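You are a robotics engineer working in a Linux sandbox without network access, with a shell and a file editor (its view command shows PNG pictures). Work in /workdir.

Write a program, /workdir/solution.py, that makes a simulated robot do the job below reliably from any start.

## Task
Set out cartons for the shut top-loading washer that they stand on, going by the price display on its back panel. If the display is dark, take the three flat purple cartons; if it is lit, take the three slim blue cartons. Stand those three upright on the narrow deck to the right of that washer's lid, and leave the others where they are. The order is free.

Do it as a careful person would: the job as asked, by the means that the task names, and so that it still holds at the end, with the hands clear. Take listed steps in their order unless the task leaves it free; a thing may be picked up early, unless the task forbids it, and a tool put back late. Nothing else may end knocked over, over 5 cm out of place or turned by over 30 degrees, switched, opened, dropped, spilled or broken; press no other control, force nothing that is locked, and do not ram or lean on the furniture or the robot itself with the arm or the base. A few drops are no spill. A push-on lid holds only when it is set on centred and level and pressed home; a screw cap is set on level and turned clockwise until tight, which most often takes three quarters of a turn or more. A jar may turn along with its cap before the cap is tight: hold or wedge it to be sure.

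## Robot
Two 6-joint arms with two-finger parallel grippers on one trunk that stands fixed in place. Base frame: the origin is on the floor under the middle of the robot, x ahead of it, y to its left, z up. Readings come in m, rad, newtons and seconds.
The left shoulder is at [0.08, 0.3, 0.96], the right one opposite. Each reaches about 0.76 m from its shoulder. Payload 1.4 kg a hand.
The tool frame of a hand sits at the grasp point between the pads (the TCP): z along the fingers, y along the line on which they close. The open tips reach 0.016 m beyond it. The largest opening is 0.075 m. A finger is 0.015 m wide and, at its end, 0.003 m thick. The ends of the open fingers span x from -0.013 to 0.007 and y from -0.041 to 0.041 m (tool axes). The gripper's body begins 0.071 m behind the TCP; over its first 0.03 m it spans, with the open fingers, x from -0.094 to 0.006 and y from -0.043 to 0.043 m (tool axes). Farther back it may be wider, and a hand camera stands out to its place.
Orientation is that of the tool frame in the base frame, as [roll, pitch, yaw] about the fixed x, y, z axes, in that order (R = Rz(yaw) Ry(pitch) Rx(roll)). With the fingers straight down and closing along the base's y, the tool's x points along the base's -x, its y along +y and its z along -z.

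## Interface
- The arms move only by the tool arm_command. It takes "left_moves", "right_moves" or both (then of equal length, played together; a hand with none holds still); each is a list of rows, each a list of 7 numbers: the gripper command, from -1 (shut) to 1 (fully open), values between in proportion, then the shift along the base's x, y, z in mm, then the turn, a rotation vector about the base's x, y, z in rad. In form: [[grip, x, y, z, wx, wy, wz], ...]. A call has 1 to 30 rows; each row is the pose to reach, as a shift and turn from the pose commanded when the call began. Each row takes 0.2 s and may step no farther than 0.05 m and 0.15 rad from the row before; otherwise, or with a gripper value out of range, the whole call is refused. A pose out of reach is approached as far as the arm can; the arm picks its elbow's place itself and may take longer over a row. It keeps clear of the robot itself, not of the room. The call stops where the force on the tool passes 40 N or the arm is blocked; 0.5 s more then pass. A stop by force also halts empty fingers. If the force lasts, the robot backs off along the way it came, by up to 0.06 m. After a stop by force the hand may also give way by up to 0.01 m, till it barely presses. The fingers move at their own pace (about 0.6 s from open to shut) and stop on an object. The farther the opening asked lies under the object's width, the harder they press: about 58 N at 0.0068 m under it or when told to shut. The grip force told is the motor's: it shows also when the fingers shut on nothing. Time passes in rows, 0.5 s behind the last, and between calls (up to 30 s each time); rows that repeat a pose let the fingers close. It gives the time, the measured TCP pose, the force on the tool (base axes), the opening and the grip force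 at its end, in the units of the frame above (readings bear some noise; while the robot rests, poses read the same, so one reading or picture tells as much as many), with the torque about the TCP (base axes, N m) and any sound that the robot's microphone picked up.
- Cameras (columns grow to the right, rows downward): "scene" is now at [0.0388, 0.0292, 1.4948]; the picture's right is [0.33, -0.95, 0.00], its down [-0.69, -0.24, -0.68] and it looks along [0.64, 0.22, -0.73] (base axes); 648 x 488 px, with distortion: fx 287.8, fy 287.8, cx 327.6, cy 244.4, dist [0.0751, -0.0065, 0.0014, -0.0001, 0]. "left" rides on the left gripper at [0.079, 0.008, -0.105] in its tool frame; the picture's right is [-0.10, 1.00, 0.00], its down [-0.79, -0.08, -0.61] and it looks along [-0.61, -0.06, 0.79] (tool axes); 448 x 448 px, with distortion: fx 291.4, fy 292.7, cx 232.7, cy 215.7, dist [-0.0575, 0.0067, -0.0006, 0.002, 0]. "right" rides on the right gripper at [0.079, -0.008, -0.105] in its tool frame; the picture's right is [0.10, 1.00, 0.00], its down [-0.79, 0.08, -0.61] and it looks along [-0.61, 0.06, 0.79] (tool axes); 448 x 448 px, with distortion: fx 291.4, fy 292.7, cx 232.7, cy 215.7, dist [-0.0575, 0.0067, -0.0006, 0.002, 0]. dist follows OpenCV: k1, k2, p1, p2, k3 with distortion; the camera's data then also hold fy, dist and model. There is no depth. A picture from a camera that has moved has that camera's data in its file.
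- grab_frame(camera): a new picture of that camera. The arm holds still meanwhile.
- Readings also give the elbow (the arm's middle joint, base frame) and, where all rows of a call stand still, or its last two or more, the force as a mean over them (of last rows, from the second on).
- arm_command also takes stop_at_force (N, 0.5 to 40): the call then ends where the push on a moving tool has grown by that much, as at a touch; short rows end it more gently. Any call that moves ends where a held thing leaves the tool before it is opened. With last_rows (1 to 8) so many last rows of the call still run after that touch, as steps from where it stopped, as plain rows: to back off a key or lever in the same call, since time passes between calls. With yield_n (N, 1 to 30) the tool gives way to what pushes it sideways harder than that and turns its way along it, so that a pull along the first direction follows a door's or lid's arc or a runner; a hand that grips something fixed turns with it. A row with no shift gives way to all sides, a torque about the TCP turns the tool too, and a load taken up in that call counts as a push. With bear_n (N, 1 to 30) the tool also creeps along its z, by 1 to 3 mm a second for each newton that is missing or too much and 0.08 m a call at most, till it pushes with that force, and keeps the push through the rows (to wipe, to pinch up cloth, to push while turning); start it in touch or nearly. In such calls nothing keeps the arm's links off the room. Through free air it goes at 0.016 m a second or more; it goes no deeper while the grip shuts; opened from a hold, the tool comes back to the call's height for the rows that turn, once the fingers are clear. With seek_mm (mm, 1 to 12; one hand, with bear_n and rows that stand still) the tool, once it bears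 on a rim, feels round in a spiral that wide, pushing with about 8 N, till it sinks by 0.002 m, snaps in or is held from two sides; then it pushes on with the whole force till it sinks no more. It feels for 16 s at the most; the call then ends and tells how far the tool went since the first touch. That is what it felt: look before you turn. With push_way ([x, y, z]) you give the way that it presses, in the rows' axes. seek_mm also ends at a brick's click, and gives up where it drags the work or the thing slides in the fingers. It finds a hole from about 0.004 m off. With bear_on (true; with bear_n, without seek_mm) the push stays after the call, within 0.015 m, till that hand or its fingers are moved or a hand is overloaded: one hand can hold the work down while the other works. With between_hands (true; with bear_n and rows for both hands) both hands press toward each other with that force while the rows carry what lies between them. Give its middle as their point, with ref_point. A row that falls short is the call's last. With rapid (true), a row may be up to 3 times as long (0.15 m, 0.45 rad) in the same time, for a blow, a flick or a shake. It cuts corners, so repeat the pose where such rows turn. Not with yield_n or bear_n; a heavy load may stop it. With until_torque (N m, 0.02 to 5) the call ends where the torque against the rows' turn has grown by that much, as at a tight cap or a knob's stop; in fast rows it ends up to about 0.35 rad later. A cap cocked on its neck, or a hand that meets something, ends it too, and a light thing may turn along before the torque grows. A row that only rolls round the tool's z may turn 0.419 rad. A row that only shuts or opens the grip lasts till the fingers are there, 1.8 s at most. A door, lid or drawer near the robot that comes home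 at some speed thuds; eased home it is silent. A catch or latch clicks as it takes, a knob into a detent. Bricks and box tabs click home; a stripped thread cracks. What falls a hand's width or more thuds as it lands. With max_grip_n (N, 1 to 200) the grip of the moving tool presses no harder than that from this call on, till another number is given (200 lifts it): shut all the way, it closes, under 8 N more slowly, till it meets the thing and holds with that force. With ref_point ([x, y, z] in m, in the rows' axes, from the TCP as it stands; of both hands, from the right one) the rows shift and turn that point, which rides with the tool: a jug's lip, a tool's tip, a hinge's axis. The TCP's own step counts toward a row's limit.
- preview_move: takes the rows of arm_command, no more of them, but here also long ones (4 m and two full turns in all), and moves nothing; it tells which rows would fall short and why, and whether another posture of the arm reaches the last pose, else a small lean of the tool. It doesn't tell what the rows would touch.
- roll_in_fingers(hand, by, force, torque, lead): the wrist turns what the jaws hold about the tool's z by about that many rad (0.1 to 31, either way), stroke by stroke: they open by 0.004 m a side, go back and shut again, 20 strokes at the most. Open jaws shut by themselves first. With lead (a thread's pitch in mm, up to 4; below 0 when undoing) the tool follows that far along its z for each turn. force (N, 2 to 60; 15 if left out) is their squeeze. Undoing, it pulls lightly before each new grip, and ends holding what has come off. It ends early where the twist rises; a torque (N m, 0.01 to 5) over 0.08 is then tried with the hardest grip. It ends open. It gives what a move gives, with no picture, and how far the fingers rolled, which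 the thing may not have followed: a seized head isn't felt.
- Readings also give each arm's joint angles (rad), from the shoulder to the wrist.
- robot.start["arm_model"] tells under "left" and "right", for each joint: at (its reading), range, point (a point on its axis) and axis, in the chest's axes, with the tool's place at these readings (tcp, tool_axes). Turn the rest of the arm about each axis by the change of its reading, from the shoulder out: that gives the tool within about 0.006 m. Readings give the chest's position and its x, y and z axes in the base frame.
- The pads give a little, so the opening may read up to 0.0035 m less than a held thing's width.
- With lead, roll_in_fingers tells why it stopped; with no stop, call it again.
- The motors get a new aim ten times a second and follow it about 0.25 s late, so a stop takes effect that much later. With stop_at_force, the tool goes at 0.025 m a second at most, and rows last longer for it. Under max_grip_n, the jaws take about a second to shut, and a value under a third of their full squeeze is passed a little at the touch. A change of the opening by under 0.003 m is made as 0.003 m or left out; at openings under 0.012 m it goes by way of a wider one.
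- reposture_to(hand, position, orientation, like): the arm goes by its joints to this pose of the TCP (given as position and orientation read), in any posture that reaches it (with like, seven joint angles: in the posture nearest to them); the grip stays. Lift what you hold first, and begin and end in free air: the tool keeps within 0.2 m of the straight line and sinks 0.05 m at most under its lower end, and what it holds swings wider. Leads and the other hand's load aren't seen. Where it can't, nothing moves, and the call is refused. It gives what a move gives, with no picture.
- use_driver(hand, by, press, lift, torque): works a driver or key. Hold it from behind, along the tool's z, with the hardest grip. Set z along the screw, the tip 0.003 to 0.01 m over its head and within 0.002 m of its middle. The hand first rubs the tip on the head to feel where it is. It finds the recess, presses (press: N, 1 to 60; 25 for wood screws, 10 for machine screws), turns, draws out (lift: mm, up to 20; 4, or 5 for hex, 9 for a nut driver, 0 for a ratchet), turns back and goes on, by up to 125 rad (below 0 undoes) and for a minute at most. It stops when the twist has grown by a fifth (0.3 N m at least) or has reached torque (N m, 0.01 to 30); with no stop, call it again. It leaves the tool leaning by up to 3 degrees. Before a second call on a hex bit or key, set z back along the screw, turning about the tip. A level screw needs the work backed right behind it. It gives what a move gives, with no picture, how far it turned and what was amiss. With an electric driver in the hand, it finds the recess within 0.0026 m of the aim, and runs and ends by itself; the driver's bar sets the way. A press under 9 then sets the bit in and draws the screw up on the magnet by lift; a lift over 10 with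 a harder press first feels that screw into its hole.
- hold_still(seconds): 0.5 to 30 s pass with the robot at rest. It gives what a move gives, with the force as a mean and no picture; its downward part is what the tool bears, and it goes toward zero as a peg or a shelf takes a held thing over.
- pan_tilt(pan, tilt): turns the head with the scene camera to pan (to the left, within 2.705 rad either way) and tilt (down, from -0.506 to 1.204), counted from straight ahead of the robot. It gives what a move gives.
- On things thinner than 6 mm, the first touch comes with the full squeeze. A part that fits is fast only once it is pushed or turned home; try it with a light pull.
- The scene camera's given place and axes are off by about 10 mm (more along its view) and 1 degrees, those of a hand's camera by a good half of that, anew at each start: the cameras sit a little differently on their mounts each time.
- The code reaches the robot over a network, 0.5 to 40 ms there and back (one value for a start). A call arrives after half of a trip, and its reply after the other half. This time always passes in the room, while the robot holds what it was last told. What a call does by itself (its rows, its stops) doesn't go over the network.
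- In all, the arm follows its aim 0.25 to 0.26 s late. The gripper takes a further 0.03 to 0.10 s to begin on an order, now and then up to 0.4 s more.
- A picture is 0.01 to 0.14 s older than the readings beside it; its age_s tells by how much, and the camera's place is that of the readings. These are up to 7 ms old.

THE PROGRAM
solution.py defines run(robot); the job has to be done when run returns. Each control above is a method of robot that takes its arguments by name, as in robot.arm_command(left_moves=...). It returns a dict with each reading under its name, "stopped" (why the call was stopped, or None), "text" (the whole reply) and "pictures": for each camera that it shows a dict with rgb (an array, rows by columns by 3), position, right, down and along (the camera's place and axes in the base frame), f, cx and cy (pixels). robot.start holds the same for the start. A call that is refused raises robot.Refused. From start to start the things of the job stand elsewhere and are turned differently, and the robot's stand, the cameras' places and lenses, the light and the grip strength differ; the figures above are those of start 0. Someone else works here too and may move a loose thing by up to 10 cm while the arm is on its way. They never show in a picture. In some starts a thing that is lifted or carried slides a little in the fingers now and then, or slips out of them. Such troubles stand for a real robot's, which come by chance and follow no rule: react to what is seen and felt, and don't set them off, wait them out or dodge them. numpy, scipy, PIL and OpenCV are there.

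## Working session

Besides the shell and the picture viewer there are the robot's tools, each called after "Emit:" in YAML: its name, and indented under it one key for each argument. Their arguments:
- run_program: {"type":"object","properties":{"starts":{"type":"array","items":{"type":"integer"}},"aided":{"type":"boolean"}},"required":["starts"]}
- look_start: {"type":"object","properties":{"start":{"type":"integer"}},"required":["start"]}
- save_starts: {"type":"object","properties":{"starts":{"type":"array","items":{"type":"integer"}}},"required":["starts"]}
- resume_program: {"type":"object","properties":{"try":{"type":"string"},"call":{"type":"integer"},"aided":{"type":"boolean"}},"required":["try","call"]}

Start 0 reads:
t: 0.0
left_position: [0.3059, 0.3001, 0.8852]
left_orientation: [3.135, 0.004, 3.131]
left_force: [-0.8, -0.1, -0.1]
left_ft_torque: [0.01, 0.02, 0.02]
left_gripper_width: 0.0749
left_gripper_force: 0.0
left_joint angles: [0.005, 0.136, 0.0, 2.065, 0.937, 1.578, -0.005]
left_elbow: [0.116, 0.3001, 1.222]
right_position: [0.3066, -0.2974, 0.8847]
right_orientation: [3.134, 0.005, -3.131]
right_force: [-0.5, 0.7, 0.3]
right_ft_torque: [0.04, 0.0, -0.04]
right_gripper_width: 0.0749
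right_gripper_force: 0.0
right_joint angles: [0.007, 0.136, 0.0, 2.066, 0.934, 1.564, -0.003]
right_elbow: [0.116, -0.3, 1.2219]
chest position: [0.0002, -0.0001, 0.9599]
chest axes: [[1.0, 0.0, 0.0], [0.0, 1.0, 0.0], [0.0, 0.0, 1.0]]
head pan, tilt: [0.332, 0.826]
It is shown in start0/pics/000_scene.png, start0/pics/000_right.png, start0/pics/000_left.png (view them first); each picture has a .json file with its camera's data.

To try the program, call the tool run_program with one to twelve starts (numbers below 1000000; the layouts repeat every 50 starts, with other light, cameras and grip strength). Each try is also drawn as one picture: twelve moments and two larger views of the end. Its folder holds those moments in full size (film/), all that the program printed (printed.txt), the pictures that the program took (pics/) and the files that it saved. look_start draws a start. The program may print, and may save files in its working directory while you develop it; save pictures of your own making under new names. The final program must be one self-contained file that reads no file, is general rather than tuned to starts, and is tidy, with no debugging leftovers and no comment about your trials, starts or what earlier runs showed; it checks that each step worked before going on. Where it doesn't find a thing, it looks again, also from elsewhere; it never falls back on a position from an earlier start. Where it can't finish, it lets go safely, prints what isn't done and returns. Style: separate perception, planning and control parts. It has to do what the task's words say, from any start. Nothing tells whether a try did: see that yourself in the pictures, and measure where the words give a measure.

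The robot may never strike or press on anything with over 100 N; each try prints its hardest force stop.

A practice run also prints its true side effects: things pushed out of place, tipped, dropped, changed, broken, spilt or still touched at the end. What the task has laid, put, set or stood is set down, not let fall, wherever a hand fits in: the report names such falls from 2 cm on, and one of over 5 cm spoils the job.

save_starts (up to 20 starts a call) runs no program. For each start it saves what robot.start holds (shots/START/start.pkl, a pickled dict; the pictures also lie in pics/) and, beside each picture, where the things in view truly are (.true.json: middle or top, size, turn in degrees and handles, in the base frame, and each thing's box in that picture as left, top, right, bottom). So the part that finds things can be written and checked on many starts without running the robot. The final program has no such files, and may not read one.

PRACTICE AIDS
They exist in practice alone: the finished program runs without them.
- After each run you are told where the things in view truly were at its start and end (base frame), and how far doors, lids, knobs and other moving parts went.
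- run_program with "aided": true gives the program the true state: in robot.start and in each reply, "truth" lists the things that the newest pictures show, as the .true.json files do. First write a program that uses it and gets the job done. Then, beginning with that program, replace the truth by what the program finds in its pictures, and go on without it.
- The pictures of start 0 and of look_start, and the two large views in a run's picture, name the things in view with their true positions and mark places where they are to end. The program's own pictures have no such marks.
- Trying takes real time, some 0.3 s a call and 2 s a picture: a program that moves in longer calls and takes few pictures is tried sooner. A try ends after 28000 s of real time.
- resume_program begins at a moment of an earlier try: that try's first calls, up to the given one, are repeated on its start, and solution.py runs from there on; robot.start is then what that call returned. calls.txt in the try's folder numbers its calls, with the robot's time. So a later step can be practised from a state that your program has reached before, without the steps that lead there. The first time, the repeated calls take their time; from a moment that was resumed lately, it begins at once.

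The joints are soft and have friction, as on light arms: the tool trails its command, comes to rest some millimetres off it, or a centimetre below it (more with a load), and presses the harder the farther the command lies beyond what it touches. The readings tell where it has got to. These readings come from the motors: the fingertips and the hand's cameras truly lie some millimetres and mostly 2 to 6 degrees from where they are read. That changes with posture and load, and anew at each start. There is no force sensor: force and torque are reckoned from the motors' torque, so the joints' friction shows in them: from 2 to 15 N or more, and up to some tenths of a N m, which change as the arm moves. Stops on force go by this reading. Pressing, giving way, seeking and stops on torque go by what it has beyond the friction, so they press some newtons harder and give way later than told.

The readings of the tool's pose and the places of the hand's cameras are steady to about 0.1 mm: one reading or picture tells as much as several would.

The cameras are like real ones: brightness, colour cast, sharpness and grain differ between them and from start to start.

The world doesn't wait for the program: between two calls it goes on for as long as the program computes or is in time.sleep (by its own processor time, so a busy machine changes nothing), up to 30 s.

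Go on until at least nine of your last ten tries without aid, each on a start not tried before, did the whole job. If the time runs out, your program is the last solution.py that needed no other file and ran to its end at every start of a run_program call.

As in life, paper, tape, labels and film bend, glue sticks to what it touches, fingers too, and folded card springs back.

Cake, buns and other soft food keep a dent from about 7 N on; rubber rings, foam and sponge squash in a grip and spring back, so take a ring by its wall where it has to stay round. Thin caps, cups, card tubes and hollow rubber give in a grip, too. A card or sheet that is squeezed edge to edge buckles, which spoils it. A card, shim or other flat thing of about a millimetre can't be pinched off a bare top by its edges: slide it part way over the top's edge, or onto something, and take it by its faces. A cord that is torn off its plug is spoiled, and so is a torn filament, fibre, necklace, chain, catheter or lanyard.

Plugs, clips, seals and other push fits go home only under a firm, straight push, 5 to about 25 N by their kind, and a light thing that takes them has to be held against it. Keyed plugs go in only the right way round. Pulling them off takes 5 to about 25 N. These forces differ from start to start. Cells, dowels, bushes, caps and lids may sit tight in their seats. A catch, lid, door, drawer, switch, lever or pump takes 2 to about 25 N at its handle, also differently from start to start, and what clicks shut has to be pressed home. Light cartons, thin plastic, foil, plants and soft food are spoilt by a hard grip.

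```bash
cd /workdir; ls -laR . | head -50; cat start0/pics/*.json; nproc; python3 -c "import cv2, scipy, numpy; print(cv2.__version__, scipy.__version__, numpy.__version__)"
```

```text
.:
total 16
drwxr-xr-x  4 agent agent 4096 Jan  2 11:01 .
drwxr-xr-x 22 root  root  4096 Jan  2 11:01 ..
drwxr-xr-x  2 agent agent 4096 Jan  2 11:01 pics
drwxr-xr-x  3 agent agent 4096 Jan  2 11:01 start0

./pics:
total 8
drwxr-xr-x 2 agent agent 4096 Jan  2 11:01 .
drwxr-xr-x 4 agent agent 4096 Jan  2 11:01 ..

./start0:
total 12
drwxr-xr-x 3 agent agent 4096 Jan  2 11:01 .
drwxr-xr-x 4 agent agent 4096 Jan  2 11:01 ..
drwxr-xr-x 2 agent agent 4096 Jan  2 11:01 pics

./start0/pics:
total 1028
drwxr-xr-x 2 agent agent   4096 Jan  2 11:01 .
drwxr-xr-x 3 agent agent   4096 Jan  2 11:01 ..
-rw-r--r-- 1 agent agent    277 Jan  1  1970 000_left.json
-rw-r--r-- 1 agent agent 281403 Jan  1  1970 000_left.png
-rw-r--r-- 1 agent agent    275 Jan  1  1970 000_right.json
-rw-r--r-- 1 agent agent 275806 Jan  1  1970 000_right.png
-rw-r--r-- 1 agent agent    277 Jan  1  1970 000_scene.json
-rw-r--r-- 1 agent agent 467043 Jan  1  1970 000_scene.png
{"position": [0.2263, 0.3077, 0.9898], "right": [0.1073, 0.9942, 0.0071], "down": [0.7828, -0.0889, 0.6159], "along": [0.6129, -0.0605, -0.7878], "f": 291.4, "cx": 232.7, "cy": 215.7, "fy": 292.7, "dist": [-0.0575, 0.0067, -0.0006, 0.002, 0], "model": "radial", "age_s": 0.098}{"position": [0.225, -0.3067, 0.9888], "right": [-0.1089, 0.994, 0.0064], "down": [0.7817, 0.0816, 0.6184], "along": [0.6142, 0.0723, -0.7858], "f": 291.4, "cx": 232.7, "cy": 215.7, "fy": 292.7, "dist": [-0.0575, 0.0067, -0.0006, 0.002, 0], "model": "radial", "age_s": 0.087}{"position": [0.0388, 0.0292, 1.4948], "right": [0.3252, -0.9456, 0.0], "down": [-0.6945, -0.2388, -0.6787], "along":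 [0.6418, 0.2207, -0.7344], "f": 287.8, "cx": 327.6, "cy": 244.4, "fy": 287.8, "dist": [0.0751, -0.0065, 0.0014, -0.0001, 0], "model": "radial", "age_s": 0.086}2
4.12.0 1.16.1 2.3.5
```

View /workdir/start0/pics/000_scene.png

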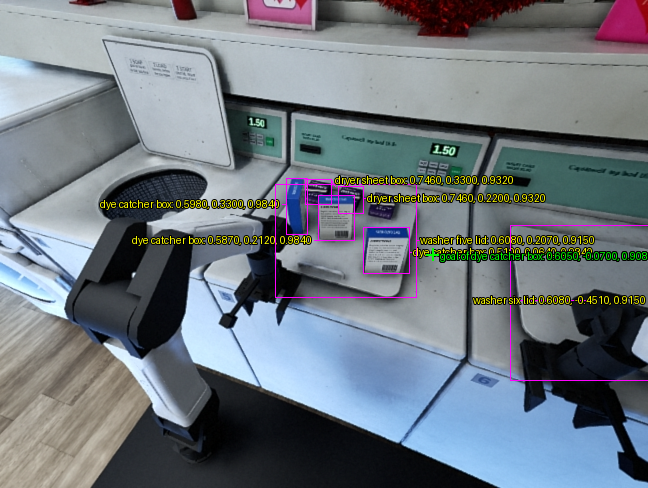

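View /workdir/start0/pics/000_right.png

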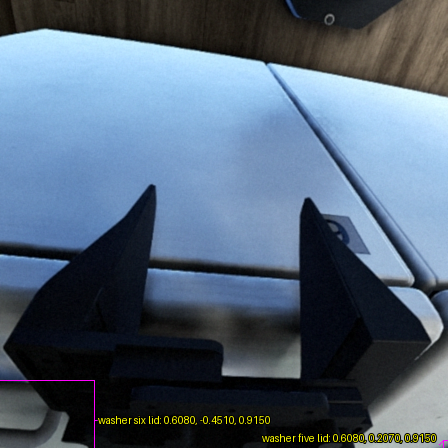

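View /workdir/start0/pics/000_left.png

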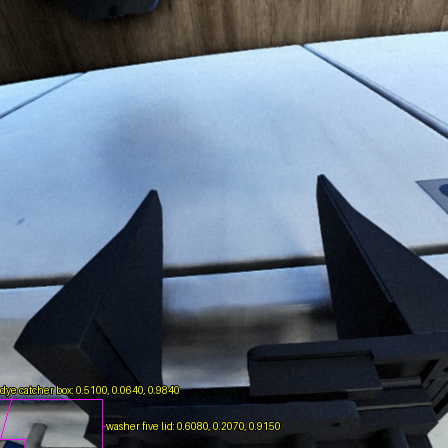

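Emit:
save_starts:
  starts: [0,1,2,3,4,5,6,7,8,9,10,11,12,13,14,15,16,17,18,19]

```text
shots/0: start.pkl, pics/000_scene.true.json, pics/000_right.true.json, pics/000_left.true.json
shots/1: start.pkl, pics/000_scene.true.json, pics/000_right.true.json, pics/000_left.true.json
shots/2: start.pkl, pics/000_scene.true.json, pics/000_right.true.json, pics/000_left.true.json
shots/3: start.pkl, pics/000_scene.true.json, pics/000_right.true.json, pics/000_left.true.json
shots/4: start.pkl, pics/000_scene.true.json, pics/000_right.true.json, pics/000_left.true.json
shots/5: start.pkl, pics/000_scene.true.json, pics/000_right.true.json, pics/000_left.true.json
shots/6: start.pkl, pics/000_scene.true.json, pics/000_right.true.json, pics/000_left.true.json
shots/7: start.pkl, pics/000_scene.true.json, pics/000_right.true.json, pics/000_left.true.json
shots/8: start.pkl, pics/000_scene.true.json, pics/000_right.true.json, pics/000_left.true.json
shots/9: start.pkl, pics/000_scene.true.json, pics/000_right.true.json, pics/000_left.true.json
shots/10: start.pkl, pics/000_scene.true.json, pics/000_right.true.json, pics/000_left.true.json
shots/11: start.pkl, pics/000_scene.true.json, pics/000_right.true.json, pics/000_left.true.json
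shots/12: start.pkl, pics/000_scene.true.json, pics/000_right.true.json, pics/000_left.true.json
shots/13: start.pkl, pics/000_scene.true.json, pics/000_right.true.json, pics/000_left.true.json
shots/14: start.pkl, pics/000_scene.true.json, pics/000_right.true.json, pics/000_left.true.json
shots/15: start.pkl, pics/000_scene.true.json, pics/000_right.true.json, pics/000_left.true.json
shots/16: start.pkl, pics/000_scene.true.json, pics/000_right.true.json, pics/000_left.true.json
shots/17: start.pkl, pics/000_scene.true.json, pics/000_right.true.json, pics/000_left.true.json
shots/18: start.pkl, pics/000_scene.true.json, pics/000_right.true.json, pics/000_left.true.json
shots/19: start.pkl, pics/000_scene.true.json, pics/000_right.true.json, pics/000_left.true.json
```

Emit:
look_start:
  start: 1

```text
t: 0.0
left_position: [0.3058, 0.3024, 1.0331]
left_orientation: [3.137, 0.004, -3.14]
left_force: [-0.3, -0.2, 0.1]
left_ft_torque: [-0.03, 0.04, 0.0]
left_gripper_width: 0.075
left_gripper_force: 0.1
left_joint angles: [-0.005, 0.082, 0.0, 1.527, 1.529, 1.576, -0.003]
left_elbow: [0.1019, 0.3, 1.223]
right_position: [0.2377, -0.4617, 1.0343]
right_orientation: [-3.14, 0.007, 3.138]
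right_force: [1.6, -0.2, -0.6]
right_ft_torque: [0.0, -0.01, 0.0]
right_gripper_width: 0.075
right_gripper_force: 0.1
right_joint angles: [-0.632, 0.023, 0.0, 1.585, 1.527, 1.569, -0.627]
right_elbow: [0.0809, -0.3149, 1.2238]
chest position: [-0.0, -0.0001, 0.9598]
chest axes: [[1.0, 0.0, 0.0], [0.0, 1.0, 0.0], [0.0, 0.0, 1.0]]
head pan, tilt: [0.25, 0.866]
pictures: runs/002_start1/pics/000_scene.png, runs/002_start1/pics/000_right.png, runs/002_start1/pics/000_left.png
```

Emit:
save_starts:
  starts: [20,21,22,23,24,25,26,27,28,29,30,31,32,33,34,35,36,37,38,39]

```text
shots/20: start.pkl, pics/000_scene.true.json, pics/000_right.true.json, pics/000_left.true.json
shots/21: start.pkl, pics/000_scene.true.json, pics/000_right.true.json, pics/000_left.true.json
shots/22: start.pkl, pics/000_scene.true.json, pics/000_right.true.json, pics/000_left.true.json
shots/23: start.pkl, pics/000_scene.true.json, pics/000_right.true.json, pics/000_left.true.json
shots/24: start.pkl, pics/000_scene.true.json, pics/000_right.true.json, pics/000_left.true.json
shots/25: start.pkl, pics/000_scene.true.json, pics/000_right.true.json, pics/000_left.true.json
shots/26: start.pkl, pics/000_scene.true.json, pics/000_right.true.json, pics/000_left.true.json
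shots/27: start.pkl, pics/000_scene.true.json, pics/000_right.true.json, pics/000_left.true.json
shots/28: start.pkl, pics/000_scene.true.json, pics/000_right.true.json, pics/000_left.true.json
shots/29: start.pkl, pics/000_scene.true.json, pics/000_right.true.json, pics/000_left.true.json
shots/30: start.pkl, pics/000_scene.true.json, pics/000_right.true.json, pics/000_left.true.json
shots/31: start.pkl, pics/000_scene.true.json, pics/000_right.true.json, pics/000_left.true.json
shots/32: start.pkl, pics/000_scene.true.json, pics/000_right.true.json, pics/000_left.true.json
shots/33: start.pkl, pics/000_scene.true.json, pics/000_right.true.json, pics/000_left.true.json
shots/34: start.pkl, pics/000_scene.true.json, pics/000_right.true.json, pics/000_left.true.json
shots/35: start.pkl, pics/000_scene.true.json, pics/000_right.true.json, pics/000_left.true.json
shots/36: start.pkl, pics/000_scene.true.json, pics/000_right.true.json, pics/000_left.true.json
shots/37: start.pkl, pics/000_scene.true.json, pics/000_right.true.json, pics/000_left.true.json
shots/38: start.pkl, pics/000_scene.true.json, pics/000_right.true.json, pics/000_left.true.json
shots/39: start.pkl, pics/000_scene.true.json, pics/000_right.true.json, pics/000_left.true.json
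```

```bash
cd /workdir; ls shots/0 shots/0/pics; cat shots/0/pics/000_scene.true.json; echo; python3 -c "
import pickle
d=pickle.load(open('shots/0/start.pkl','rb'))
for k,v in d.items():
    if k=='pictures':
        for c,p in v.items(): print(c,{a:(b if a!='rgb' else b.shape) for a,b in p.items()})
    else: print(k,':',v)
"
```

```text
shots/0:
pics
start.pkl

shots/0/pics:
000_left.json
000_left.png
000_left.true.json
000_right.json
000_right.png
000_right.true.json
000_scene.json
000_scene.png
000_scene.true.json
{"time_s": 0.0, "things": [{"name": "dye catcher box", "centre": [0.51, 0.064, 0.984], "size": [0.09, 0.035, 0.13], "yaw": 108.0, "tilt": 0, "foot_top_z": [0.919, 1.049], "box": [363, 227, 409, 273]}, {"name": "washer five deck", "top": [0.605, -0.07, 0.908], "size": [0.12, 0.4], "yaw": -90.0}, {"name": "dye catcher box", "centre": [0.587, 0.212, 0.984], "size": [0.09, 0.035, 0.13], "yaw": 108.0, "tilt": 0, "foot_top_z": [0.919, 1.049], "box": [318, 195, 354, 240]}, {"name": "dye catcher box", "centre": [0.598, 0.33, 0.984], "size": [0.09, 0.035, 0.13], "yaw": -165.0, "tilt": 0, "foot_top_z": [0.919, 1.049], "box": [286, 178, 307, 234]}, {"name": "washer five lid", "centre": [0.608, 0.207, 0.915], "handles": [[0.449, 0.207, 0.937]], "moves": "turns", "axis": [0.0, 1.0, 0.0], "pivot": [0.792, 0.207, 0.915], "now": -0.0, "shut_open": [0.0, 99.0], "box": [275, 184, 416, 297]}, {"name": "washer six lid", "centre": [0.608, -0.451, 0.915], "handles": [[0.449, -0.451, 0.937]], "moves": "turns", "axis": [0.0, 1.0, 0.0], "pivot": [0.792, -0.451, 0.915], "now": -0.0, "shut_open": [0.0, 99.0], "box": [510, 225, 668, 380]}, {"name": "dryer sheet box", "centre": [0.746, 0.33, 0.932], "size": [0.07, 0.09, 0.026], "yaw": -90.0, "tilt": 0, "foot_top_z": [0.919, 0.945],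 "box": [305, 179, 331, 204]}, {"name": "dryer sheet box", "centre": [0.746, 0.22, 0.932], "size": [0.07, 0.09, 0.026], "yaw": -90.0, "tilt": 0, "foot_top_z": [0.919, 0.945], "box": [338, 186, 363, 213]}]}
stopped : None
text : t: 0.0
left_position: [0.3059, 0.3001, 0.8852]
left_orientation: [3.135, 0.004, 3.131]
left_force: [-0.8, -0.1, -0.1]
left_ft_torque: [0.01, 0.02, 0.02]
left_gripper_width: 0.0749
left_gripper_force: 0.0
left_joint angles: [0.005, 0.136, 0.0, 2.065, 0.937, 1.578, -0.005]
left_elbow: [0.116, 0.3001, 1.222]
right_position: [0.3066, -0.2974, 0.8847]
right_orientation: [3.134, 0.005, -3.131]
right_force: [-0.5, 0.7, 0.3]
right_ft_torque: [0.04, 0.0, -0.04]
right_gripper_width: 0.0749
right_gripper_force: 0.0
right_joint angles: [0.007, 0.136, 0.0, 2.066, 0.934, 1.564, -0.003]
right_elbow: [0.116, -0.3, 1.2219]
chest position: [0.0002, -0.0001, 0.9599]
chest axes: [[1.0, 0.0, 0.0], [0.0, 1.0, 0.0], [0.0, 0.0, 1.0]]
head pan, tilt: [0.332, 0.826]
t : 0.0
left_position : [0.3059, 0.3001, 0.8852]
left_orientation : [3.135, 0.004, 3.131]
left_force : [-0.8, -0.1, -0.1]
left_ft_torque : [0.01, 0.02, 0.02]
left_gripper_width : 0.0749
left_gripper_force : 0.0
left_joint angles : [0.005, 0.136, 0.0, 2.065, 0.937, 1.578, -0.005]
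left_elbow : [0.116, 0.3001, 1.222]
right_position : [0.3066, -0.2974, 0.8847]
right_orientation : [3.134, 0.005, -3.131]
right_force : [-0.5, 0.7, 0.3]
right_ft_torque : [0.04, 0.0, -0.04]
right_gripper_width : 0.0749
right_gripper_force : 0.0
right_joint angles : [0.007, 0.136, 0.0, 2.066, 0.934, 1.564, -0.003]
right_elbow : [0.116, -0.3, 1.2219]
chest position : [0.0002, -0.0001, 0.9599]
chest axes : [[1.0, 0.0, 0.0], [0.0, 1.0, 0.0], [0.0, 0.0, 1.0]]
head pan, tilt : [0.332, 0.826]
scene {'position': array([0.0388, 0.0292, 1.4948]), 'right': array([ 0.3252, -0.9456,  0.    ]), 'down': array([-0.6945, -0.2388, -0.6787]), 'along': array([ 0.6418,  0.2207, -0.7344]), 'f': 287.8, 'cx': 327.6, 'cy': 244.4, 'fy': 287.8, 'dist': array([ 0.0751, -0.0065,  0.0014, -0.0001,  0.    ]), 'model': 'radial', 'age_s': 0.086, 'rgb': (488, 648, 3)}
right {'position': array([ 0.225 , -0.3067,  0.9888]), 'right': array([-0.1089,  0.994 ,  0.0064]), 'down': array([0.7817, 0.0816, 0.6184]), 'along': array([ 0.6142,  0.0723, -0.7858]), 'f': 291.4, 'cx': 232.7, 'cy': 215.7, 'fy': 292.7, 'dist': array([-0.0575,  0.0067, -0.0006,  0.002 ,  0.    ]), 'model': 'radial', 'age_s': 0.087, 'rgb': (448, 448, 3)}
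left {'position': array([0.2263, 0.3077, 0.9898]), 'right': array([0.1073, 0.9942, 0.0071]), 'down': array([ 0.7828, -0.0889,  0.6159]), 'along': array([ 0.6129, -0.0605, -0.7878]), 'f': 291.4, 'cx': 232.7, 'cy': 215.7, 'fy': 292.7, 'dist': array([-0.0575,  0.0067, -0.0006,  0.002 ,  0.    ]), 'model': 'radial', 'age_s': 0.098, 'rgb': (448, 448, 3)}
arm_model : {'left': {'at': [0.00593, 0.13579, 0.0, 2.06507, 0.93689, 1.5776, -0.00454], 'range': [[-2.58309, 3.01942], [-1.53589, 2.05949], [0.0, 0.0], [0.03491, 3.05433], [-1.53589, 1.53589], [0.03491, 3.10669], [-2.05949, 2.05949]], 'point': [[0.06, 0.3, -0.0409], [0.08, 0.2999, 0.0], [0.08, 0.2999, 0.0], [0.1158, 0.2996, 0.2616], [0.349, 0.2983, 0.1657], [0.3888, 0.2981, 0.0918], [0.3495, 0.2985, 0.0564]], 'axis': [[0.0, 0.0, -1.0], [0.0059, 1.0, 0.0], [0.0, 0.0, 0.0], [0.0059, 1.0, 0.0], [0.0059, 1.0, 0.0], [1.0, -0.0059, 0.0038], [-0.0038, -0.0067, 1.0]], 'slides': [False, False, False, False, False, False, False], 'tcp': [0.306, 0.2999, -0.0748], 'tool_axes': [[-0.9999, 0.0104, -0.0037], [0.0104, 0.9999, 0.0068], [0.0038, 0.0067, -1.0]]}, 'right': {'at': [0.00628, 0.13631, 0.0, 2.06577, 0.93358, 1.56382, -0.00419], 'range': [[-2.58309, 3.01942], [-1.53589, 2.05949], [0.0, 0.0], [0.03491, 3.05433], [-1.53589, 1.53589], [0.03491, 3.10669], [-2.05949, 2.05949]], 'point': [[0.06, -0.3, -0.0409], [0.08, -0.2998, 0.0], [0.08, -0.2998, 0.0], [0.1159, -0.2996, 0.2616], [0.3491, -0.2981, 0.1654], [0.389, -0.2979, 0.0916], [0.3497, -0.2979, 0.0561]], 'axis': [[0.0, 0.0, 1.0], [-0.0064, 1.0, 0.0], [0.0, 0.0, 0.0], [-0.0064, 1.0, 0.0], [-0.0064, 1.0, 0.0], [-1.0, -0.0064, -0.0059], [0.0058, 0.0071, -1.0]], 'slides': [False, False, False, False, False, False, False], 'tcp': [0.3065, -0.2974, -0.0752], 'tool_axes': [[-0.9999, -0.0106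, -0.0059], [-0.0107, 0.9999, 0.007], [0.0058, 0.0071, -1.0]]}}
```

View /workdir/runs/002_start1/pics/000_scene.png

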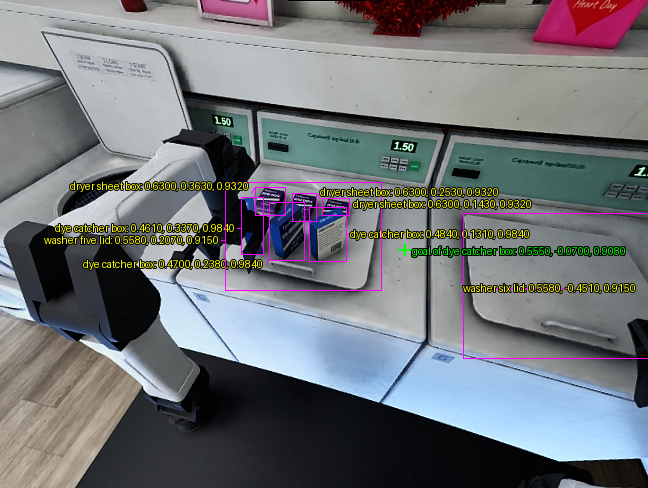

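Emit:
save_starts:
  starts: [40,41,42,43,44,45,46,47,48,49,50,51,52,53,54,55,56,57,58,59]

```text
shots/40: start.pkl, pics/000_scene.true.json, pics/000_right.true.json, pics/000_left.true.json
shots/41: start.pkl, pics/000_scene.true.json, pics/000_right.true.json, pics/000_left.true.json
shots/42: start.pkl, pics/000_scene.true.json, pics/000_right.true.json, pics/000_left.true.json
shots/43: start.pkl, pics/000_scene.true.json, pics/000_right.true.json, pics/000_left.true.json
shots/44: start.pkl, pics/000_scene.true.json, pics/000_right.true.json, pics/000_left.true.json
shots/45: start.pkl, pics/000_scene.true.json, pics/000_right.true.json, pics/000_left.true.json
shots/46: start.pkl, pics/000_scene.true.json, pics/000_right.true.json, pics/000_left.true.json
shots/47: start.pkl, pics/000_scene.true.json, pics/000_right.true.json, pics/000_left.true.json
shots/48: start.pkl, pics/000_scene.true.json, pics/000_right.true.json, pics/000_left.true.json
shots/49: start.pkl, pics/000_scene.true.json, pics/000_right.true.json, pics/000_left.true.json
shots/50: start.pkl, pics/000_scene.true.json, pics/000_right.true.json, pics/000_left.true.json
shots/51: start.pkl, pics/000_scene.true.json, pics/000_right.true.json, pics/000_left.true.json
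shots/52: start.pkl, pics/000_scene.true.json, pics/000_right.true.json, pics/000_left.true.json
shots/53: start.pkl, pics/000_scene.true.json, pics/000_right.true.json, pics/000_left.true.json
shots/54: start.pkl, pics/000_scene.true.json, pics/000_right.true.json, pics/000_left.true.json
shots/55: start.pkl, pics/000_scene.true.json, pics/000_right.true.json, pics/000_left.true.json
shots/56: start.pkl, pics/000_scene.true.json, pics/000_right.true.json, pics/000_left.true.json
shots/57: start.pkl, pics/000_scene.true.json, pics/000_right.true.json, pics/000_left.true.json
shots/58: start.pkl, pics/000_scene.true.json, pics/000_right.true.json, pics/000_left.true.json
shots/59: start.pkl, pics/000_scene.true.json, pics/000_right.true.json, pics/000_left.true.json
```

```bash
cd /workdir; cat > summ.py <<'E'
import pickle, json, numpy as np
for s in range(60):
    try: d=pickle.load(open(f'shots/{s}/start.pkl','rb'))
    except: continue
    t=json.load(open(f'shots/{s}/pics/000_scene.true.json'))['things']
    print('==',s,'L',d['left_position'],'R',d['right_position'],d['head pan, tilt'],d['chest position'])
    for x in sorted(t,key=lambda x:x['name']):
        if 'box' in x['name']: print('   ',x['name'],x['centre'],x['size'],x['yaw'],x['tilt'])
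        elif 'deck' in x['name']: print('   ',x['name'],x['top'],x['size'],x['yaw'])
        elif 'five' in x['name']: print('   ',x['name'],x.get('centre'),x.get('handles'),x.get('axis'))
        elif 'six' not in x['name']: print('   ??',x)
E
python3 summ.py | head -230
```

```text
== 0 L [0.3059, 0.3001, 0.8852] R [0.3066, -0.2974, 0.8847] [0.332, 0.826] [0.0002, -0.0001, 0.9599]
    dryer sheet box [0.746, 0.33, 0.932] [0.07, 0.09, 0.026] -90.0 0
    dryer sheet box [0.746, 0.22, 0.932] [0.07, 0.09, 0.026] -90.0 0
    dye catcher box [0.51, 0.064, 0.984] [0.09, 0.035, 0.13] 108.0 0
    dye catcher box [0.587, 0.212, 0.984] [0.09, 0.035, 0.13] 108.0 0
    dye catcher box [0.598, 0.33, 0.984] [0.09, 0.035, 0.13] -165.0 0
    washer five deck [0.605, -0.07, 0.908] [0.12, 0.4] -90.0
    washer five lid [0.608, 0.207, 0.915] [[0.449, 0.207, 0.937]] [0.0, 1.0, 0.0]
== 1 L [0.3058, 0.3024, 1.0331] R [0.2377, -0.4617, 1.0343] [0.25, 0.866] [-0.0, -0.0001, 0.9598]
    dryer sheet box [0.63, 0.253, 0.932] [0.07, 0.09, 0.026] -90.0 0
    dryer sheet box [0.63, 0.363, 0.932] [0.07, 0.09, 0.026] -90.0 0
    dryer sheet box [0.63, 0.143, 0.932] [0.07, 0.09, 0.026] -90.0 0
    dye catcher box [0.484, 0.131, 0.984] [0.09, 0.035, 0.13] 140.0 0
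    dye catcher box [0.47, 0.238, 0.984] [0.09, 0.035, 0.13] -19.0 0
    dye catcher box [0.461, 0.337, 0.984] [0.09, 0.035, 0.13] -155.0 0
    washer five deck [0.555, -0.07, 0.908] [0.12, 0.4] -90.0
    washer five lid [0.558, 0.207, 0.915] [[0.399, 0.207, 0.937]] [0.0, 1.0, 0.0]
== 2 L [0.3057, 0.3012, 1.0333] R [0.2378, -0.4608, 1.0343] [0.452, 0.93] [-0.0002, 0.0, 0.9601]
    dryer sheet box [0.665, 0.27, 0.932] [0.07, 0.09, 0.026] -90.0 0
    dryer sheet box [0.665, 0.38, 0.932] [0.07, 0.09, 0.026] -90.0 0
    dryer sheet box [0.665, 0.16, 0.932] [0.07, 0.09, 0.026] -90.0 0
    dye catcher box [0.508, 0.088, 0.984] [0.09, 0.035, 0.13] 45.0 0
    dye catcher box [0.486, 0.207, 0.984] [0.09, 0.035, 0.13] 5.0 0
    dye catcher box [0.517, 0.418, 0.984] [0.09, 0.035, 0.13] 30.0 0
    washer five deck [0.555, -0.02, 0.908] [0.12, 0.4] -90.0
    washer five lid [0.558, 0.257, 0.915] [[0.399, 0.257, 0.937]] [0.0, 1.0, 0.0]
== 3 L [0.3067, 0.2994, 0.8855] R [0.3057, -0.3004, 0.8843] [0.321, 0.948] [0.0001, -0.0001, 0.96]
    dye catcher box [0.674, 0.006, 0.984] [0.09, 0.035, 0.13] -10.0 0
    dye catcher box [0.621, 0.105, 0.984] [0.09, 0.035, 0.13] 19.0 0
    dye catcher box [0.581, 0.235, 0.984] [0.09, 0.035, 0.13] -13.0 0
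    washer five deck [0.655, -0.12, 0.908] [0.12, 0.4] -90.0
    washer five lid [0.658, 0.157, 0.915] [[0.499, 0.157, 0.937]] [0.0, 1.0, 0.0]
== 4 L [0.3077, 0.2956, 0.8863] R [0.3037, -0.3021, 0.8844] [0.202, 0.668] [0.0, -0.0001, 0.9601]
    dryer sheet box [0.733, 0.33, 0.932] [0.07, 0.09, 0.026] -90.0 0
    dryer sheet box [0.733, 0.22, 0.932] [0.07, 0.09, 0.026] -90.0 0
    dye catcher box [0.634, 0.043, 0.984] [0.09, 0.035, 0.13] 80.0 0
    dye catcher box [0.532, 0.043, 0.984] [0.09, 0.035, 0.13] 111.0 0
    dye catcher box [0.592, 0.27, 0.984] [0.09, 0.035, 0.13] 140.0 0
    washer five deck [0.605, -0.07, 0.908] [0.12, 0.4] -90.0
    washer five lid [0.608, 0.207, 0.915] [[0.449, 0.207, 0.937]] [0.0, 1.0, 0.0]
== 5 L [0.3048, 0.2987, 0.8834] R [0.3054, -0.3026, 0.8842] [0.236, 0.887] [0.0001, 0.0001, 0.96]
    dryer sheet box [0.68, 0.244, 0.932] [0.07, 0.09, 0.026] -90.0 0
    dryer sheet box [0.68, 0.134, 0.932] [0.07, 0.09, 0.026] -90.0 0
    dye catcher box [0.543, -0.004, 0.984] [0.09, 0.035, 0.13] 179.0 0
    dye catcher box [0.546, 0.111, 0.984] [0.09, 0.035, 0.13] 150.0 0
    dye catcher box [0.506, 0.267, 0.984] [0.09, 0.035, 0.13] 62.0 0
    washer five deck [0.605, -0.12, 0.908] [0.12, 0.4] -90.0
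    washer five lid [0.608, 0.157, 0.915] [[0.449, 0.157, 0.937]] [0.0, 1.0, 0.0]
== 6 L [0.306, 0.2999, 0.8847] R [0.3024, -0.2979, 0.8842] [0.147, 0.672] [-0.0001, 0.0001, 0.9601]
    dye catcher box [0.519, 0.08, 0.984] [0.09, 0.035, 0.13] -113.0 0
    dye catcher box [0.641, 0.162, 0.984] [0.09, 0.035, 0.13] -66.0 0
    dye catcher box [0.623, 0.362, 0.984] [0.09, 0.035, 0.13] -30.0 0
    washer five deck [0.655, -0.07, 0.908] [0.12, 0.4] -90.0
    washer five lid [0.658, 0.207, 0.915] [[0.499, 0.207, 0.937]] [0.0, 1.0, 0.0]
== 7 L [0.308, 0.3025, 1.0328] R [0.2379, -0.4615, 1.0339] [-0.002, 1.012] [0.0001, -0.0, 0.96]
    dryer sheet box [0.668, 0.33, 0.932] [0.07, 0.09, 0.026] -90.0 0
    dryer sheet box [0.668, 0.22, 0.932] [0.07, 0.09, 0.026] -90.0 0
    dryer sheet box [0.668, 0.11, 0.932] [0.07, 0.09, 0.026] -90.0 0
    dye catcher box [0.431, 0.123, 0.984] [0.09, 0.035, 0.13] 7.0 0
    dye catcher box [0.458, 0.207, 0.984] [0.09, 0.035, 0.13] 166.0 0
    dye catcher box [0.566, 0.271, 0.984] [0.09, 0.035, 0.13] -75.0 0
    washer five deck [0.555, -0.07, 0.908] [0.12, 0.4] -90.0
    washer five lid [0.558, 0.207, 0.915] [[0.399, 0.207, 0.937]] [0.0, 1.0, 0.0]
== 8 L [0.3051, 0.3004, 0.8846] R [0.3022, -0.3027, 0.8846] [0.026, 0.845] [-0.0001, 0.0002, 0.9598]
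    dye catcher box [0.555, 0.03, 0.984] [0.09, 0.035, 0.13] -17.0 0
    dye catcher box [0.687, -0.009, 0.984] [0.09, 0.035, 0.13] -13.0 0
    dye catcher box [0.524, 0.2, 0.984] [0.09, 0.035, 0.13] -104.0 0
    washer five deck [0.655, -0.22, 0.908] [0.12, 0.4] -90.0
    washer five lid [0.658, 0.057, 0.915] [[0.499, 0.057, 0.937]] [0.0, 1.0, 0.0]
== 9 L [0.299, 0.2461, 0.8875] R [0.3004, -0.2447, 0.8845] [0.37, 0.915] [0.0, -0.0, 0.96]
    dryer sheet box [0.707, 0.22, 0.932] [0.07, 0.09, 0.026] -90.0 0
    dryer sheet box [0.707, 0.33, 0.932] [0.07, 0.09, 0.026] -90.0 0
    dryer sheet box [0.707, 0.11, 0.932] [0.07, 0.09, 0.026] -90.0 0
    dye catcher box [0.59, 0.117, 0.984] [0.09, 0.035, 0.13] 6.0 0
    dye catcher box [0.489, 0.259, 0.984] [0.09, 0.035, 0.13] -46.0 0
    dye catcher box [0.609, 0.329, 0.984] [0.09, 0.035, 0.13] 53.0 0
    washer five deck [0.605, -0.07, 0.908] [0.12, 0.4] -90.0
    washer five lid [0.608, 0.207, 0.915] [[0.449, 0.207, 0.937]] [0.0, 1.0, 0.0]
== 10 L [0.3062, 0.2991, 1.0328] R [0.2362, -0.4628, 1.0345] [0.321, 0.75] [-0.0, -0.0001, 0.9599]
    dryer sheet box [0.691, 0.27, 0.932] [0.07, 0.09, 0.026] -90.0 0
    dryer sheet box [0.691, 0.38, 0.932] [0.07, 0.09, 0.026] -90.0 0
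    dryer sheet box [0.691, 0.16, 0.932] [0.07, 0.09, 0.026] -90.0 0
    dye catcher box [0.512, 0.141, 0.984] [0.09, 0.035, 0.13] -171.0 0
    dye catcher box [0.485, 0.22, 0.984] [0.09, 0.035, 0.13] 178.0 0
    dye catcher box [0.445, 0.343, 0.984] [0.09, 0.035, 0.13] -122.0 0
    washer five deck [0.555, -0.02, 0.908] [0.12, 0.4] -90.0
    washer five lid [0.558, 0.257, 0.915] [[0.399, 0.257, 0.937]] [0.0, 1.0, 0.0]
== 11 L [0.3062, 0.2974, 0.8844] R [0.3079, -0.298, 0.8841] [0.389, 0.798] [0.0, 0.0002, 0.96]
    dryer sheet box [0.73, 0.256, 0.932] [0.07, 0.09, 0.026] -90.0 0
    dryer sheet box [0.73, 0.366, 0.932] [0.07, 0.09, 0.026] -90.0 0
    dye catcher box [0.525, 0.111, 0.984] [0.09, 0.035, 0.13] -86.0 0
    dye catcher box [0.619, 0.116, 0.984] [0.09, 0.035, 0.13] -85.0 0
    dye catcher box [0.615, 0.361, 0.984] [0.09, 0.035, 0.13] -125.0 0
    washer five deck [0.655, -0.07, 0.908] [0.12, 0.4] -90.0
    washer five lid [0.658, 0.207, 0.915] [[0.499, 0.207, 0.937]] [0.0, 1.0, 0.0]
== 12 L [0.3021, 0.2979, 0.8911] R [0.306, -0.3003, 0.8845] [0.079, 0.798] [-0.0001, -0.0, 0.96]
    dryer sheet box [0.73, 0.26, 0.932] [0.07, 0.09, 0.026] -90.0 0
    dryer sheet box [0.73, 0.37, 0.932] [0.07, 0.09, 0.026] -90.0 0
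    dye catcher box [0.579, 0.071, 0.984] [0.09, 0.035, 0.13] 133.0 0
    dye catcher box [0.592, 0.234, 0.984] [0.09, 0.035, 0.13] -58.0 0
    dye catcher box [0.621, 0.355, 0.984] [0.09, 0.035, 0.13] -33.0 0
    washer five deck [0.655, -0.07, 0.908] [0.12, 0.4] -90.0
    washer five lid [0.658, 0.207, 0.915] [[0.499, 0.207, 0.937]] [0.0, 1.0, 0.0]
== 13 L [0.3055, 0.2983, 0.8853] R [0.3063, -0.298, 0.8844] [0.138, 0.785] [0.0001, -0.0001, 0.96]
    dryer sheet box [0.726, 0.33, 0.932] [0.07, 0.09, 0.026] -90.0 0
    dryer sheet box [0.726, 0.22, 0.932] [0.07, 0.09, 0.026] -90.0 0
    dye catcher box [0.532, 0.076, 0.984] [0.09, 0.035, 0.13] -14.0 0
    dye catcher box [0.579, 0.154, 0.984] [0.09, 0.035, 0.13] -21.0 0
    dye catcher box [0.58, 0.314, 0.984] [0.09, 0.035, 0.13] 26.0 0
    washer five deck [0.605, -0.07, 0.908] [0.12, 0.4] -90.0
    washer five lid [0.608, 0.207, 0.915] [[0.449, 0.207, 0.937]] [0.0, 1.0, 0.0]
== 14 L [0.3059, 0.2997, 0.8847] R [0.3063, -0.298, 0.8844] [0.138, 0.874] [-0.0003, -0.0, 0.9599]
    dryer sheet box [0.711, 0.28, 0.932] [0.07, 0.09, 0.026] -90.0 0
    dryer sheet box [0.711, 0.17, 0.932] [0.07, 0.09, 0.026] -90.0 0
    dye catcher box [0.545, 0.02, 0.984] [0.09, 0.035, 0.13] 43.0 0
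    dye catcher box [0.565, 0.141, 0.984] [0.09, 0.035, 0.13] -179.0 0
    dye catcher box [0.502, 0.219, 0.984] [0.09, 0.035, 0.13] 36.0 0
    washer five deck [0.605, -0.12, 0.908] [0.12, 0.4] -90.0
    washer five lid [0.608, 0.157, 0.915] [[0.449, 0.157, 0.937]] [0.0, 1.0, 0.0]
== 15 L [0.3233, 0.3029, 1.0324] R [0.2365, -0.4627, 1.0344] [0.103, 0.871] [-0.0001, 0.0001, 0.9599]
    dryer sheet box [0.674, 0.18, 0.932] [0.07, 0.09, 0.026] -90.0 0
    dryer sheet box [0.674, 0.07, 0.932] [0.07, 0.09, 0.026] -90.0 0
    dye catcher box [0.494, -0.07, 0.984] [0.09, 0.035, 0.13] -13.0 0
    dye catcher box [0.512, 0.039, 0.984] [0.09, 0.035, 0.13] -44.0 0
    dye catcher box [0.418, 0.225, 0.984] [0.09, 0.035, 0.13] -160.0 0
    washer five deck [0.555, -0.22, 0.908] [0.12, 0.4] -90.0
    washer five lid [0.558, 0.057, 0.915] [[0.399, 0.057, 0.937]] [0.0, 1.0, 0.0]
== 16 L [0.3048, 0.3006, 1.0326] R [0.2389, -0.4626, 1.0345] [0.089, 0.764] [0.0001, 0.0001, 0.96]
    dryer sheet box [0.688, 0.33, 0.932] [0.07, 0.09, 0.026] -90.0 0
    dryer sheet box [0.688, 0.22, 0.932] [0.07, 0.09, 0.026] -90.0 0
    dryer sheet box [0.688, 0.11, 0.932] [0.07, 0.09, 0.026] -90.0 0
    dye catcher box [0.603, 0.052, 0.984] [0.09, 0.035, 0.13] -95.0 0
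    dye catcher box [0.494, 0.193, 0.984] [0.09, 0.035, 0.13] -122.0 0
    dye catcher box [0.522, 0.329, 0.984] [0.09, 0.035, 0.13] -95.0 0
    washer five deck [0.555, -0.07, 0.908] [0.12, 0.4] -90.0
    washer five lid [0.558, 0.207, 0.915] [[0.399, 0.207, 0.937]] [0.0, 1.0, 0.0]
== 17 L [0.3058, 0.2986, 1.0327] R [0.2377, -0.462, 1.0344] [0.351, 0.923] [-0.0001, -0.0001, 0.96]
    dryer sheet box [0.63, 0.343, 0.932] [0.07, 0.09, 0.026] -90.0 0
    dryer sheet box [0.63, 0.233, 0.932] [0.07, 0.09, 0.026] -90.0 0
    dryer sheet box [0.63, 0.123, 0.932] [0.07, 0.09, 0.026] -90.0 0
    dye catcher box [0.442, 0.098, 0.984] [0.09, 0.035, 0.13] -113.0 0
    dye catcher box [0.53, 0.172, 0.984] [0.09, 0.035, 0.13] 59.0 0
    dye catcher box [0.524, 0.394, 0.984] [0.09, 0.035, 0.13] -179.0 0
    washer five deck [0.555, -0.02, 0.908] [0.12, 0.4] -90.0
    washer five lid [0.558, 0.257, 0.915] [[0.399, 0.257, 0.937]] [0.0, 1.0, 0.0]
== 18 L [0.3066, 0.2997, 0.8852] R [0.3069, -0.2974, 0.8845] [0.396, 0.833] [-0.0002, -0.0, 0.9598]
    dryer sheet box [0.73, 0.353, 0.932] [0.07, 0.09, 0.026] -90.0 0
    dryer sheet box [0.73, 0.243, 0.932] [0.07, 0.09, 0.026] -90.0 0
    dye catcher box [0.54, 0.083, 0.984] [0.09, 0.035, 0.13] 0.0 0
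    dye catcher box [0.595, 0.171, 0.984] [0.09, 0.035, 0.13] 112.0 0
    dye catcher box [0.561, 0.431, 0.984] [0.09, 0.035, 0.13] -180.0 0
    washer five deck [0.655, -0.02, 0.908] [0.12, 0.4] -90.0
    washer five lid [0.658, 0.257, 0.915] [[0.499, 0.257, 0.937]] [0.0, 1.0, 0.0]
== 19 L [0.3062, 0.3013, 0.8848] R [0.3067, -0.3003, 0.8845] [-0.061, 0.731] [-0.0001, -0.0001, 0.96]
    dryer sheet box [0.68, 0.195, 0.932] [0.07, 0.09, 0.026] -90.0 0
    dryer sheet box [0.68, 0.085, 0.932] [0.07, 0.09, 0.026] -90.0 0
    dye catcher box [0.467, -0.04, 0.984] [0.09, 0.035, 0.13] -125.0 0
    dye catcher box [0.57, 0.004, 0.984] [0.09, 0.035, 0.13] 138.0 0
    dye catcher box [0.52, 0.187, 0.984] [0.09, 0.035, 0.13] 52.0 0
    washer five deck [0.605, -0.17, 0.908] [0.12, 0.4] -90.0
    washer five lid [0.608, 0.107, 0.915] [[0.449, 0.107, 0.937]] [0.0, 1.0, 0.0]
== 20 L [0.3061, 0.3, 0.8848] R [0.3021, -0.3004, 0.8836] [0.236, 0.864] [0.0, 0.0001, 0.9599]
    dryer sheet box [0.715, 0.23, 0.932] [0.07, 0.09, 0.026] -90.0 0
    dryer sheet box [0.715, 0.12, 0.932] [0.07, 0.09, 0.026] -90.0 0
    dye catcher box [0.476, -0.049, 0.984] [0.09, 0.035, 0.13] 84.0 0
    dye catcher box [0.543, -0.045, 0.984] [0.09, 0.035, 0.13] -82.0 0
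    dye catcher box [0.593, 0.272, 0.984] [0.09, 0.035, 0.13] 143.0 0
    washer five deck [0.605, -0.17, 0.908] [0.12, 0.4] -90.0
    washer five lid [0.608, 0.107, 0.915] [[0.449, 0.107, 0.937]] [0.0, 1.0, 0.0]
== 21 L [0.303, 0.3003, 1.0314] R [0.2378, -0.4616, 1.034] [0.49, 0.991] [0.0, -0.0, 0.9603]
    dryer sheet box [0.67, 0.33, 0.932] [0.07, 0.09, 0.026] -90.0 0
    dryer sheet box [0.67, 0.22, 0.932] [0.07, 0.09, 0.026] -90.0 0
    dryer sheet box [0.67, 0.11, 0.932] [0.07, 0.09, 0.026] -90.0 0
    dye catcher box [0.462, 0.149, 0.984] [0.09, 0.035, 0.13] 53.0 0
    dye catcher box [0.567, 0.164, 0.984] [0.09, 0.035, 0.13] 93.0 0
    dye catcher box [0.409, 0.314, 0.984] [0.09, 0.035, 0.13] 126.0 0
    washer five deck [0.555, -0.07, 0.908] [0.12, 0.4] -90.0
    washer five lid [0.558, 0.207, 0.915] [[0.399, 0.207, 0.937]] [0.0, 1.0, 0.0]
== 22 L [0.3061, 0.2994, 0.8857] R [0.3018, -0.2428, 0.8854] [0.272, 1.0] [-0.0001, 0.0, 0.96]
    dryer sheet box [0.68, 0.29, 0.932] [0.07, 0.09, 0.026] -90.0 0
    dryer sheet box [0.68, 0.18, 0.932] [0.07, 0.09, 0.026] -90.0 0
    dryer sheet box [0.68, 0.07, 0.932] [0.07, 0.09, 0.026] -90.0 0
    dye catcher box [0.49, 0.02, 0.984] [0.09, 0.035, 0.13] 0.0 0
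    dye catcher box [0.546, 0.139, 0.984] [0.09, 0.035, 0.13] 111.0 0
    dye catcher box [0.521, 0.372, 0.984] [0.09, 0.035, 0.13] -71.0 0
    washer five deck [0.605, -0.07, 0.908] [0.12, 0.4] -90.0
    washer five lid [0.608, 0.207, 0.915] [[0.449, 0.207, 0.937]] [0.0, 1.0, 0.0]
== 23 L [0.3061, 0.2993, 0.884] R [0.3061, -0.3003, 0.884] [0.113, 0.744] [0.0, -0.0001, 0.9599]
    dye catcher box [0.66, 0.173, 0.984] [0.09, 0.035, 0.13] -56.0 0
    dye catcher box [0.552, 0.221, 0.984] [0.09, 0.035, 0.13] -148.0 0
    dye catcher box [0.672, 0.3, 0.984] [0.09, 0.035, 0.13] 146.0 0
    washer five deck [0.655, -0.02, 0.908] [0.12, 0.4] -90.0
    washer five lid [0.658, 0.257, 0.915] [[0.499, 0.257, 0.937]] [0.0, 1.0, 0.0]
== 24 L [0.3048, 0.3024, 0.8856] R [0.3072, -0.3004, 0.8847] [0.044, 0.826] [-0.0001, -0.0001, 0.9602]
    dye catcher box [0.607, 0.039, 0.984] [0.09, 0.035, 0.13] 55.0 0
    dye catcher box [0.694, 0.074, 0.984] [0.09, 0.035, 0.13] 112.0 0
    dye catcher box [0.563, 0.218, 0.984] [0.09, 0.035, 0.13] 54.0 0
    washer five deck [0.655, -0.12, 0.908] [0.12, 0.4] -90.0
    washer five lid [0.658, 0.157, 0.915] [[0.499, 0.157, 0.937]] [0.0, 1.0, 0.0]
== 25 L [0.305, 0.3013, 0.8847] R [0.3072, -0.3008, 0.8847] [0.079, 0.724] [-0.0001, 0.0, 0.9601]
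    dryer sheet box [0.73, 0.313, 0.932] [0.07, 0.09, 0.026] -90.0 0
    dryer sheet box [0.73, 0.203, 0.932] [0.07, 0.09, 0.026] -90.0 0
    dye catcher box [0.555, 0.065, 0.984] [0.09, 0.035, 0.13] 163.0 0
    dye catcher box [0.588, 0.179, 0.984] [0.09, 0.035, 0.13] 55.0 0
    dye catcher box [0.594, 0.301, 0.984] [0.09, 0.035, 0.13] 72.0 0
    washer five deck [0.655, -0.12, 0.908] [0.12, 0.4] -90.0
    washer five lid [0.658, 0.157, 0.915] [[0.499, 0.157, 0.937]] [0.0, 1.0, 0.0]
== 26 L [0.3053, 0.2996, 0.8852] R [0.3063, -0.3024, 0.8846] [0.038, 0.815] [0.0, 0.0, 0.96]
    dryer sheet box [0.728, 0.28, 0.932] [0.07, 0.09, 0.026] -90.0 0
    dryer sheet box [0.728, 0.17, 0.932] [0.07, 0.09, 0.026] -90.0 0
    dye catcher box [0.554, -0.018, 0.984] [0.09, 0.035, 0.13] 10.0 0
    dye catcher box [0.505, 0.09, 0.984] [0.09, 0.035, 0.13] -30.0 0
    dye catcher box [0.61, 0.114, 0.984] [0.09, 0.035, 0.13] -115.0 0
    washer five deck [0.605, -0.12, 0.908] [0.12, 0.4] -90.0
    washer five lid [0.608, 0.157, 0.915] [[0.449, 0.157, 0.937]] [0.0, 1.0, 0.0]
== 27 L [0.3059, 0.2983, 0.8841] R [0.3028, -0.2999, 0.8845] [0.387, 0.761] [-0.0001, 0.0001, 0.96]
    dryer sheet box [0.713, 0.28, 0.932] [0.07, 0.09, 0.026] -90.0 0
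    dryer sheet box [0.713, 0.17, 0.932] [0.07, 0.09, 0.026] -90.0 0
    dye catcher box [0.47, 0.055, 0.984] [0.09, 0.035, 0.13] -172.0 0
    dye catcher box [0.59, 0.035, 0.984] [0.09, 0.035, 0.13] 157.0 0
    dye catcher box [0.529, 0.299, 0.984] [0.09, 0.035, 0.13] -154.0 0
    washer five deck [0.605, -0.12, 0.908] [0.12, 0.4] -90.0
    washer five lid [0.608, 0.157, 0.915] [[0.449, 0.157, 0.937]] [0.0, 1.0, 0.0]
== 28 L [0.3073, 0.3028, 0.8865] R [0.3062, -0.2997, 0.8843] [-0.003, 0.794] [0.0001, 0.0001, 0.96]
    dryer sheet box [0.748, 0.33, 0.932] [0.07, 0.09, 0.026] -90.0 0
    dye catcher box [0.511, 0.079, 0.984] [0.09, 0.035, 0.13] -107.0 0
    dye catcher box [0.508, 0.196, 0.984] [0.09, 0.035, 0.13] -4.0 0
    dye catcher box [0.624, 0.334, 0.984] [0.09, 0.035, 0.13] 85.0 0
    washer five deck [0.605, -0.07, 0.908] [0.12, 0.4] -90.0
    washer five lid [0.608, 0.207, 0.915] [[0.449, 0.207, 0.937]] [0.0, 1.0, 0.0]Traceback (most recent call last):
  File "/workdir/summ.py", line 8, in <module>
    if 'box' in x['name']: print('   ',x['name'],x['centre'],x['size'],x['yaw'],x['tilt'])
                           ~~~~~^^^^^^^^^^^^^^^^^^^^^^^^^^^^^^^^^^^^^^^^^^^^^^^^^^^^^^^^^^
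BrokenPipeError: [Errno 32] Broken pipe
```

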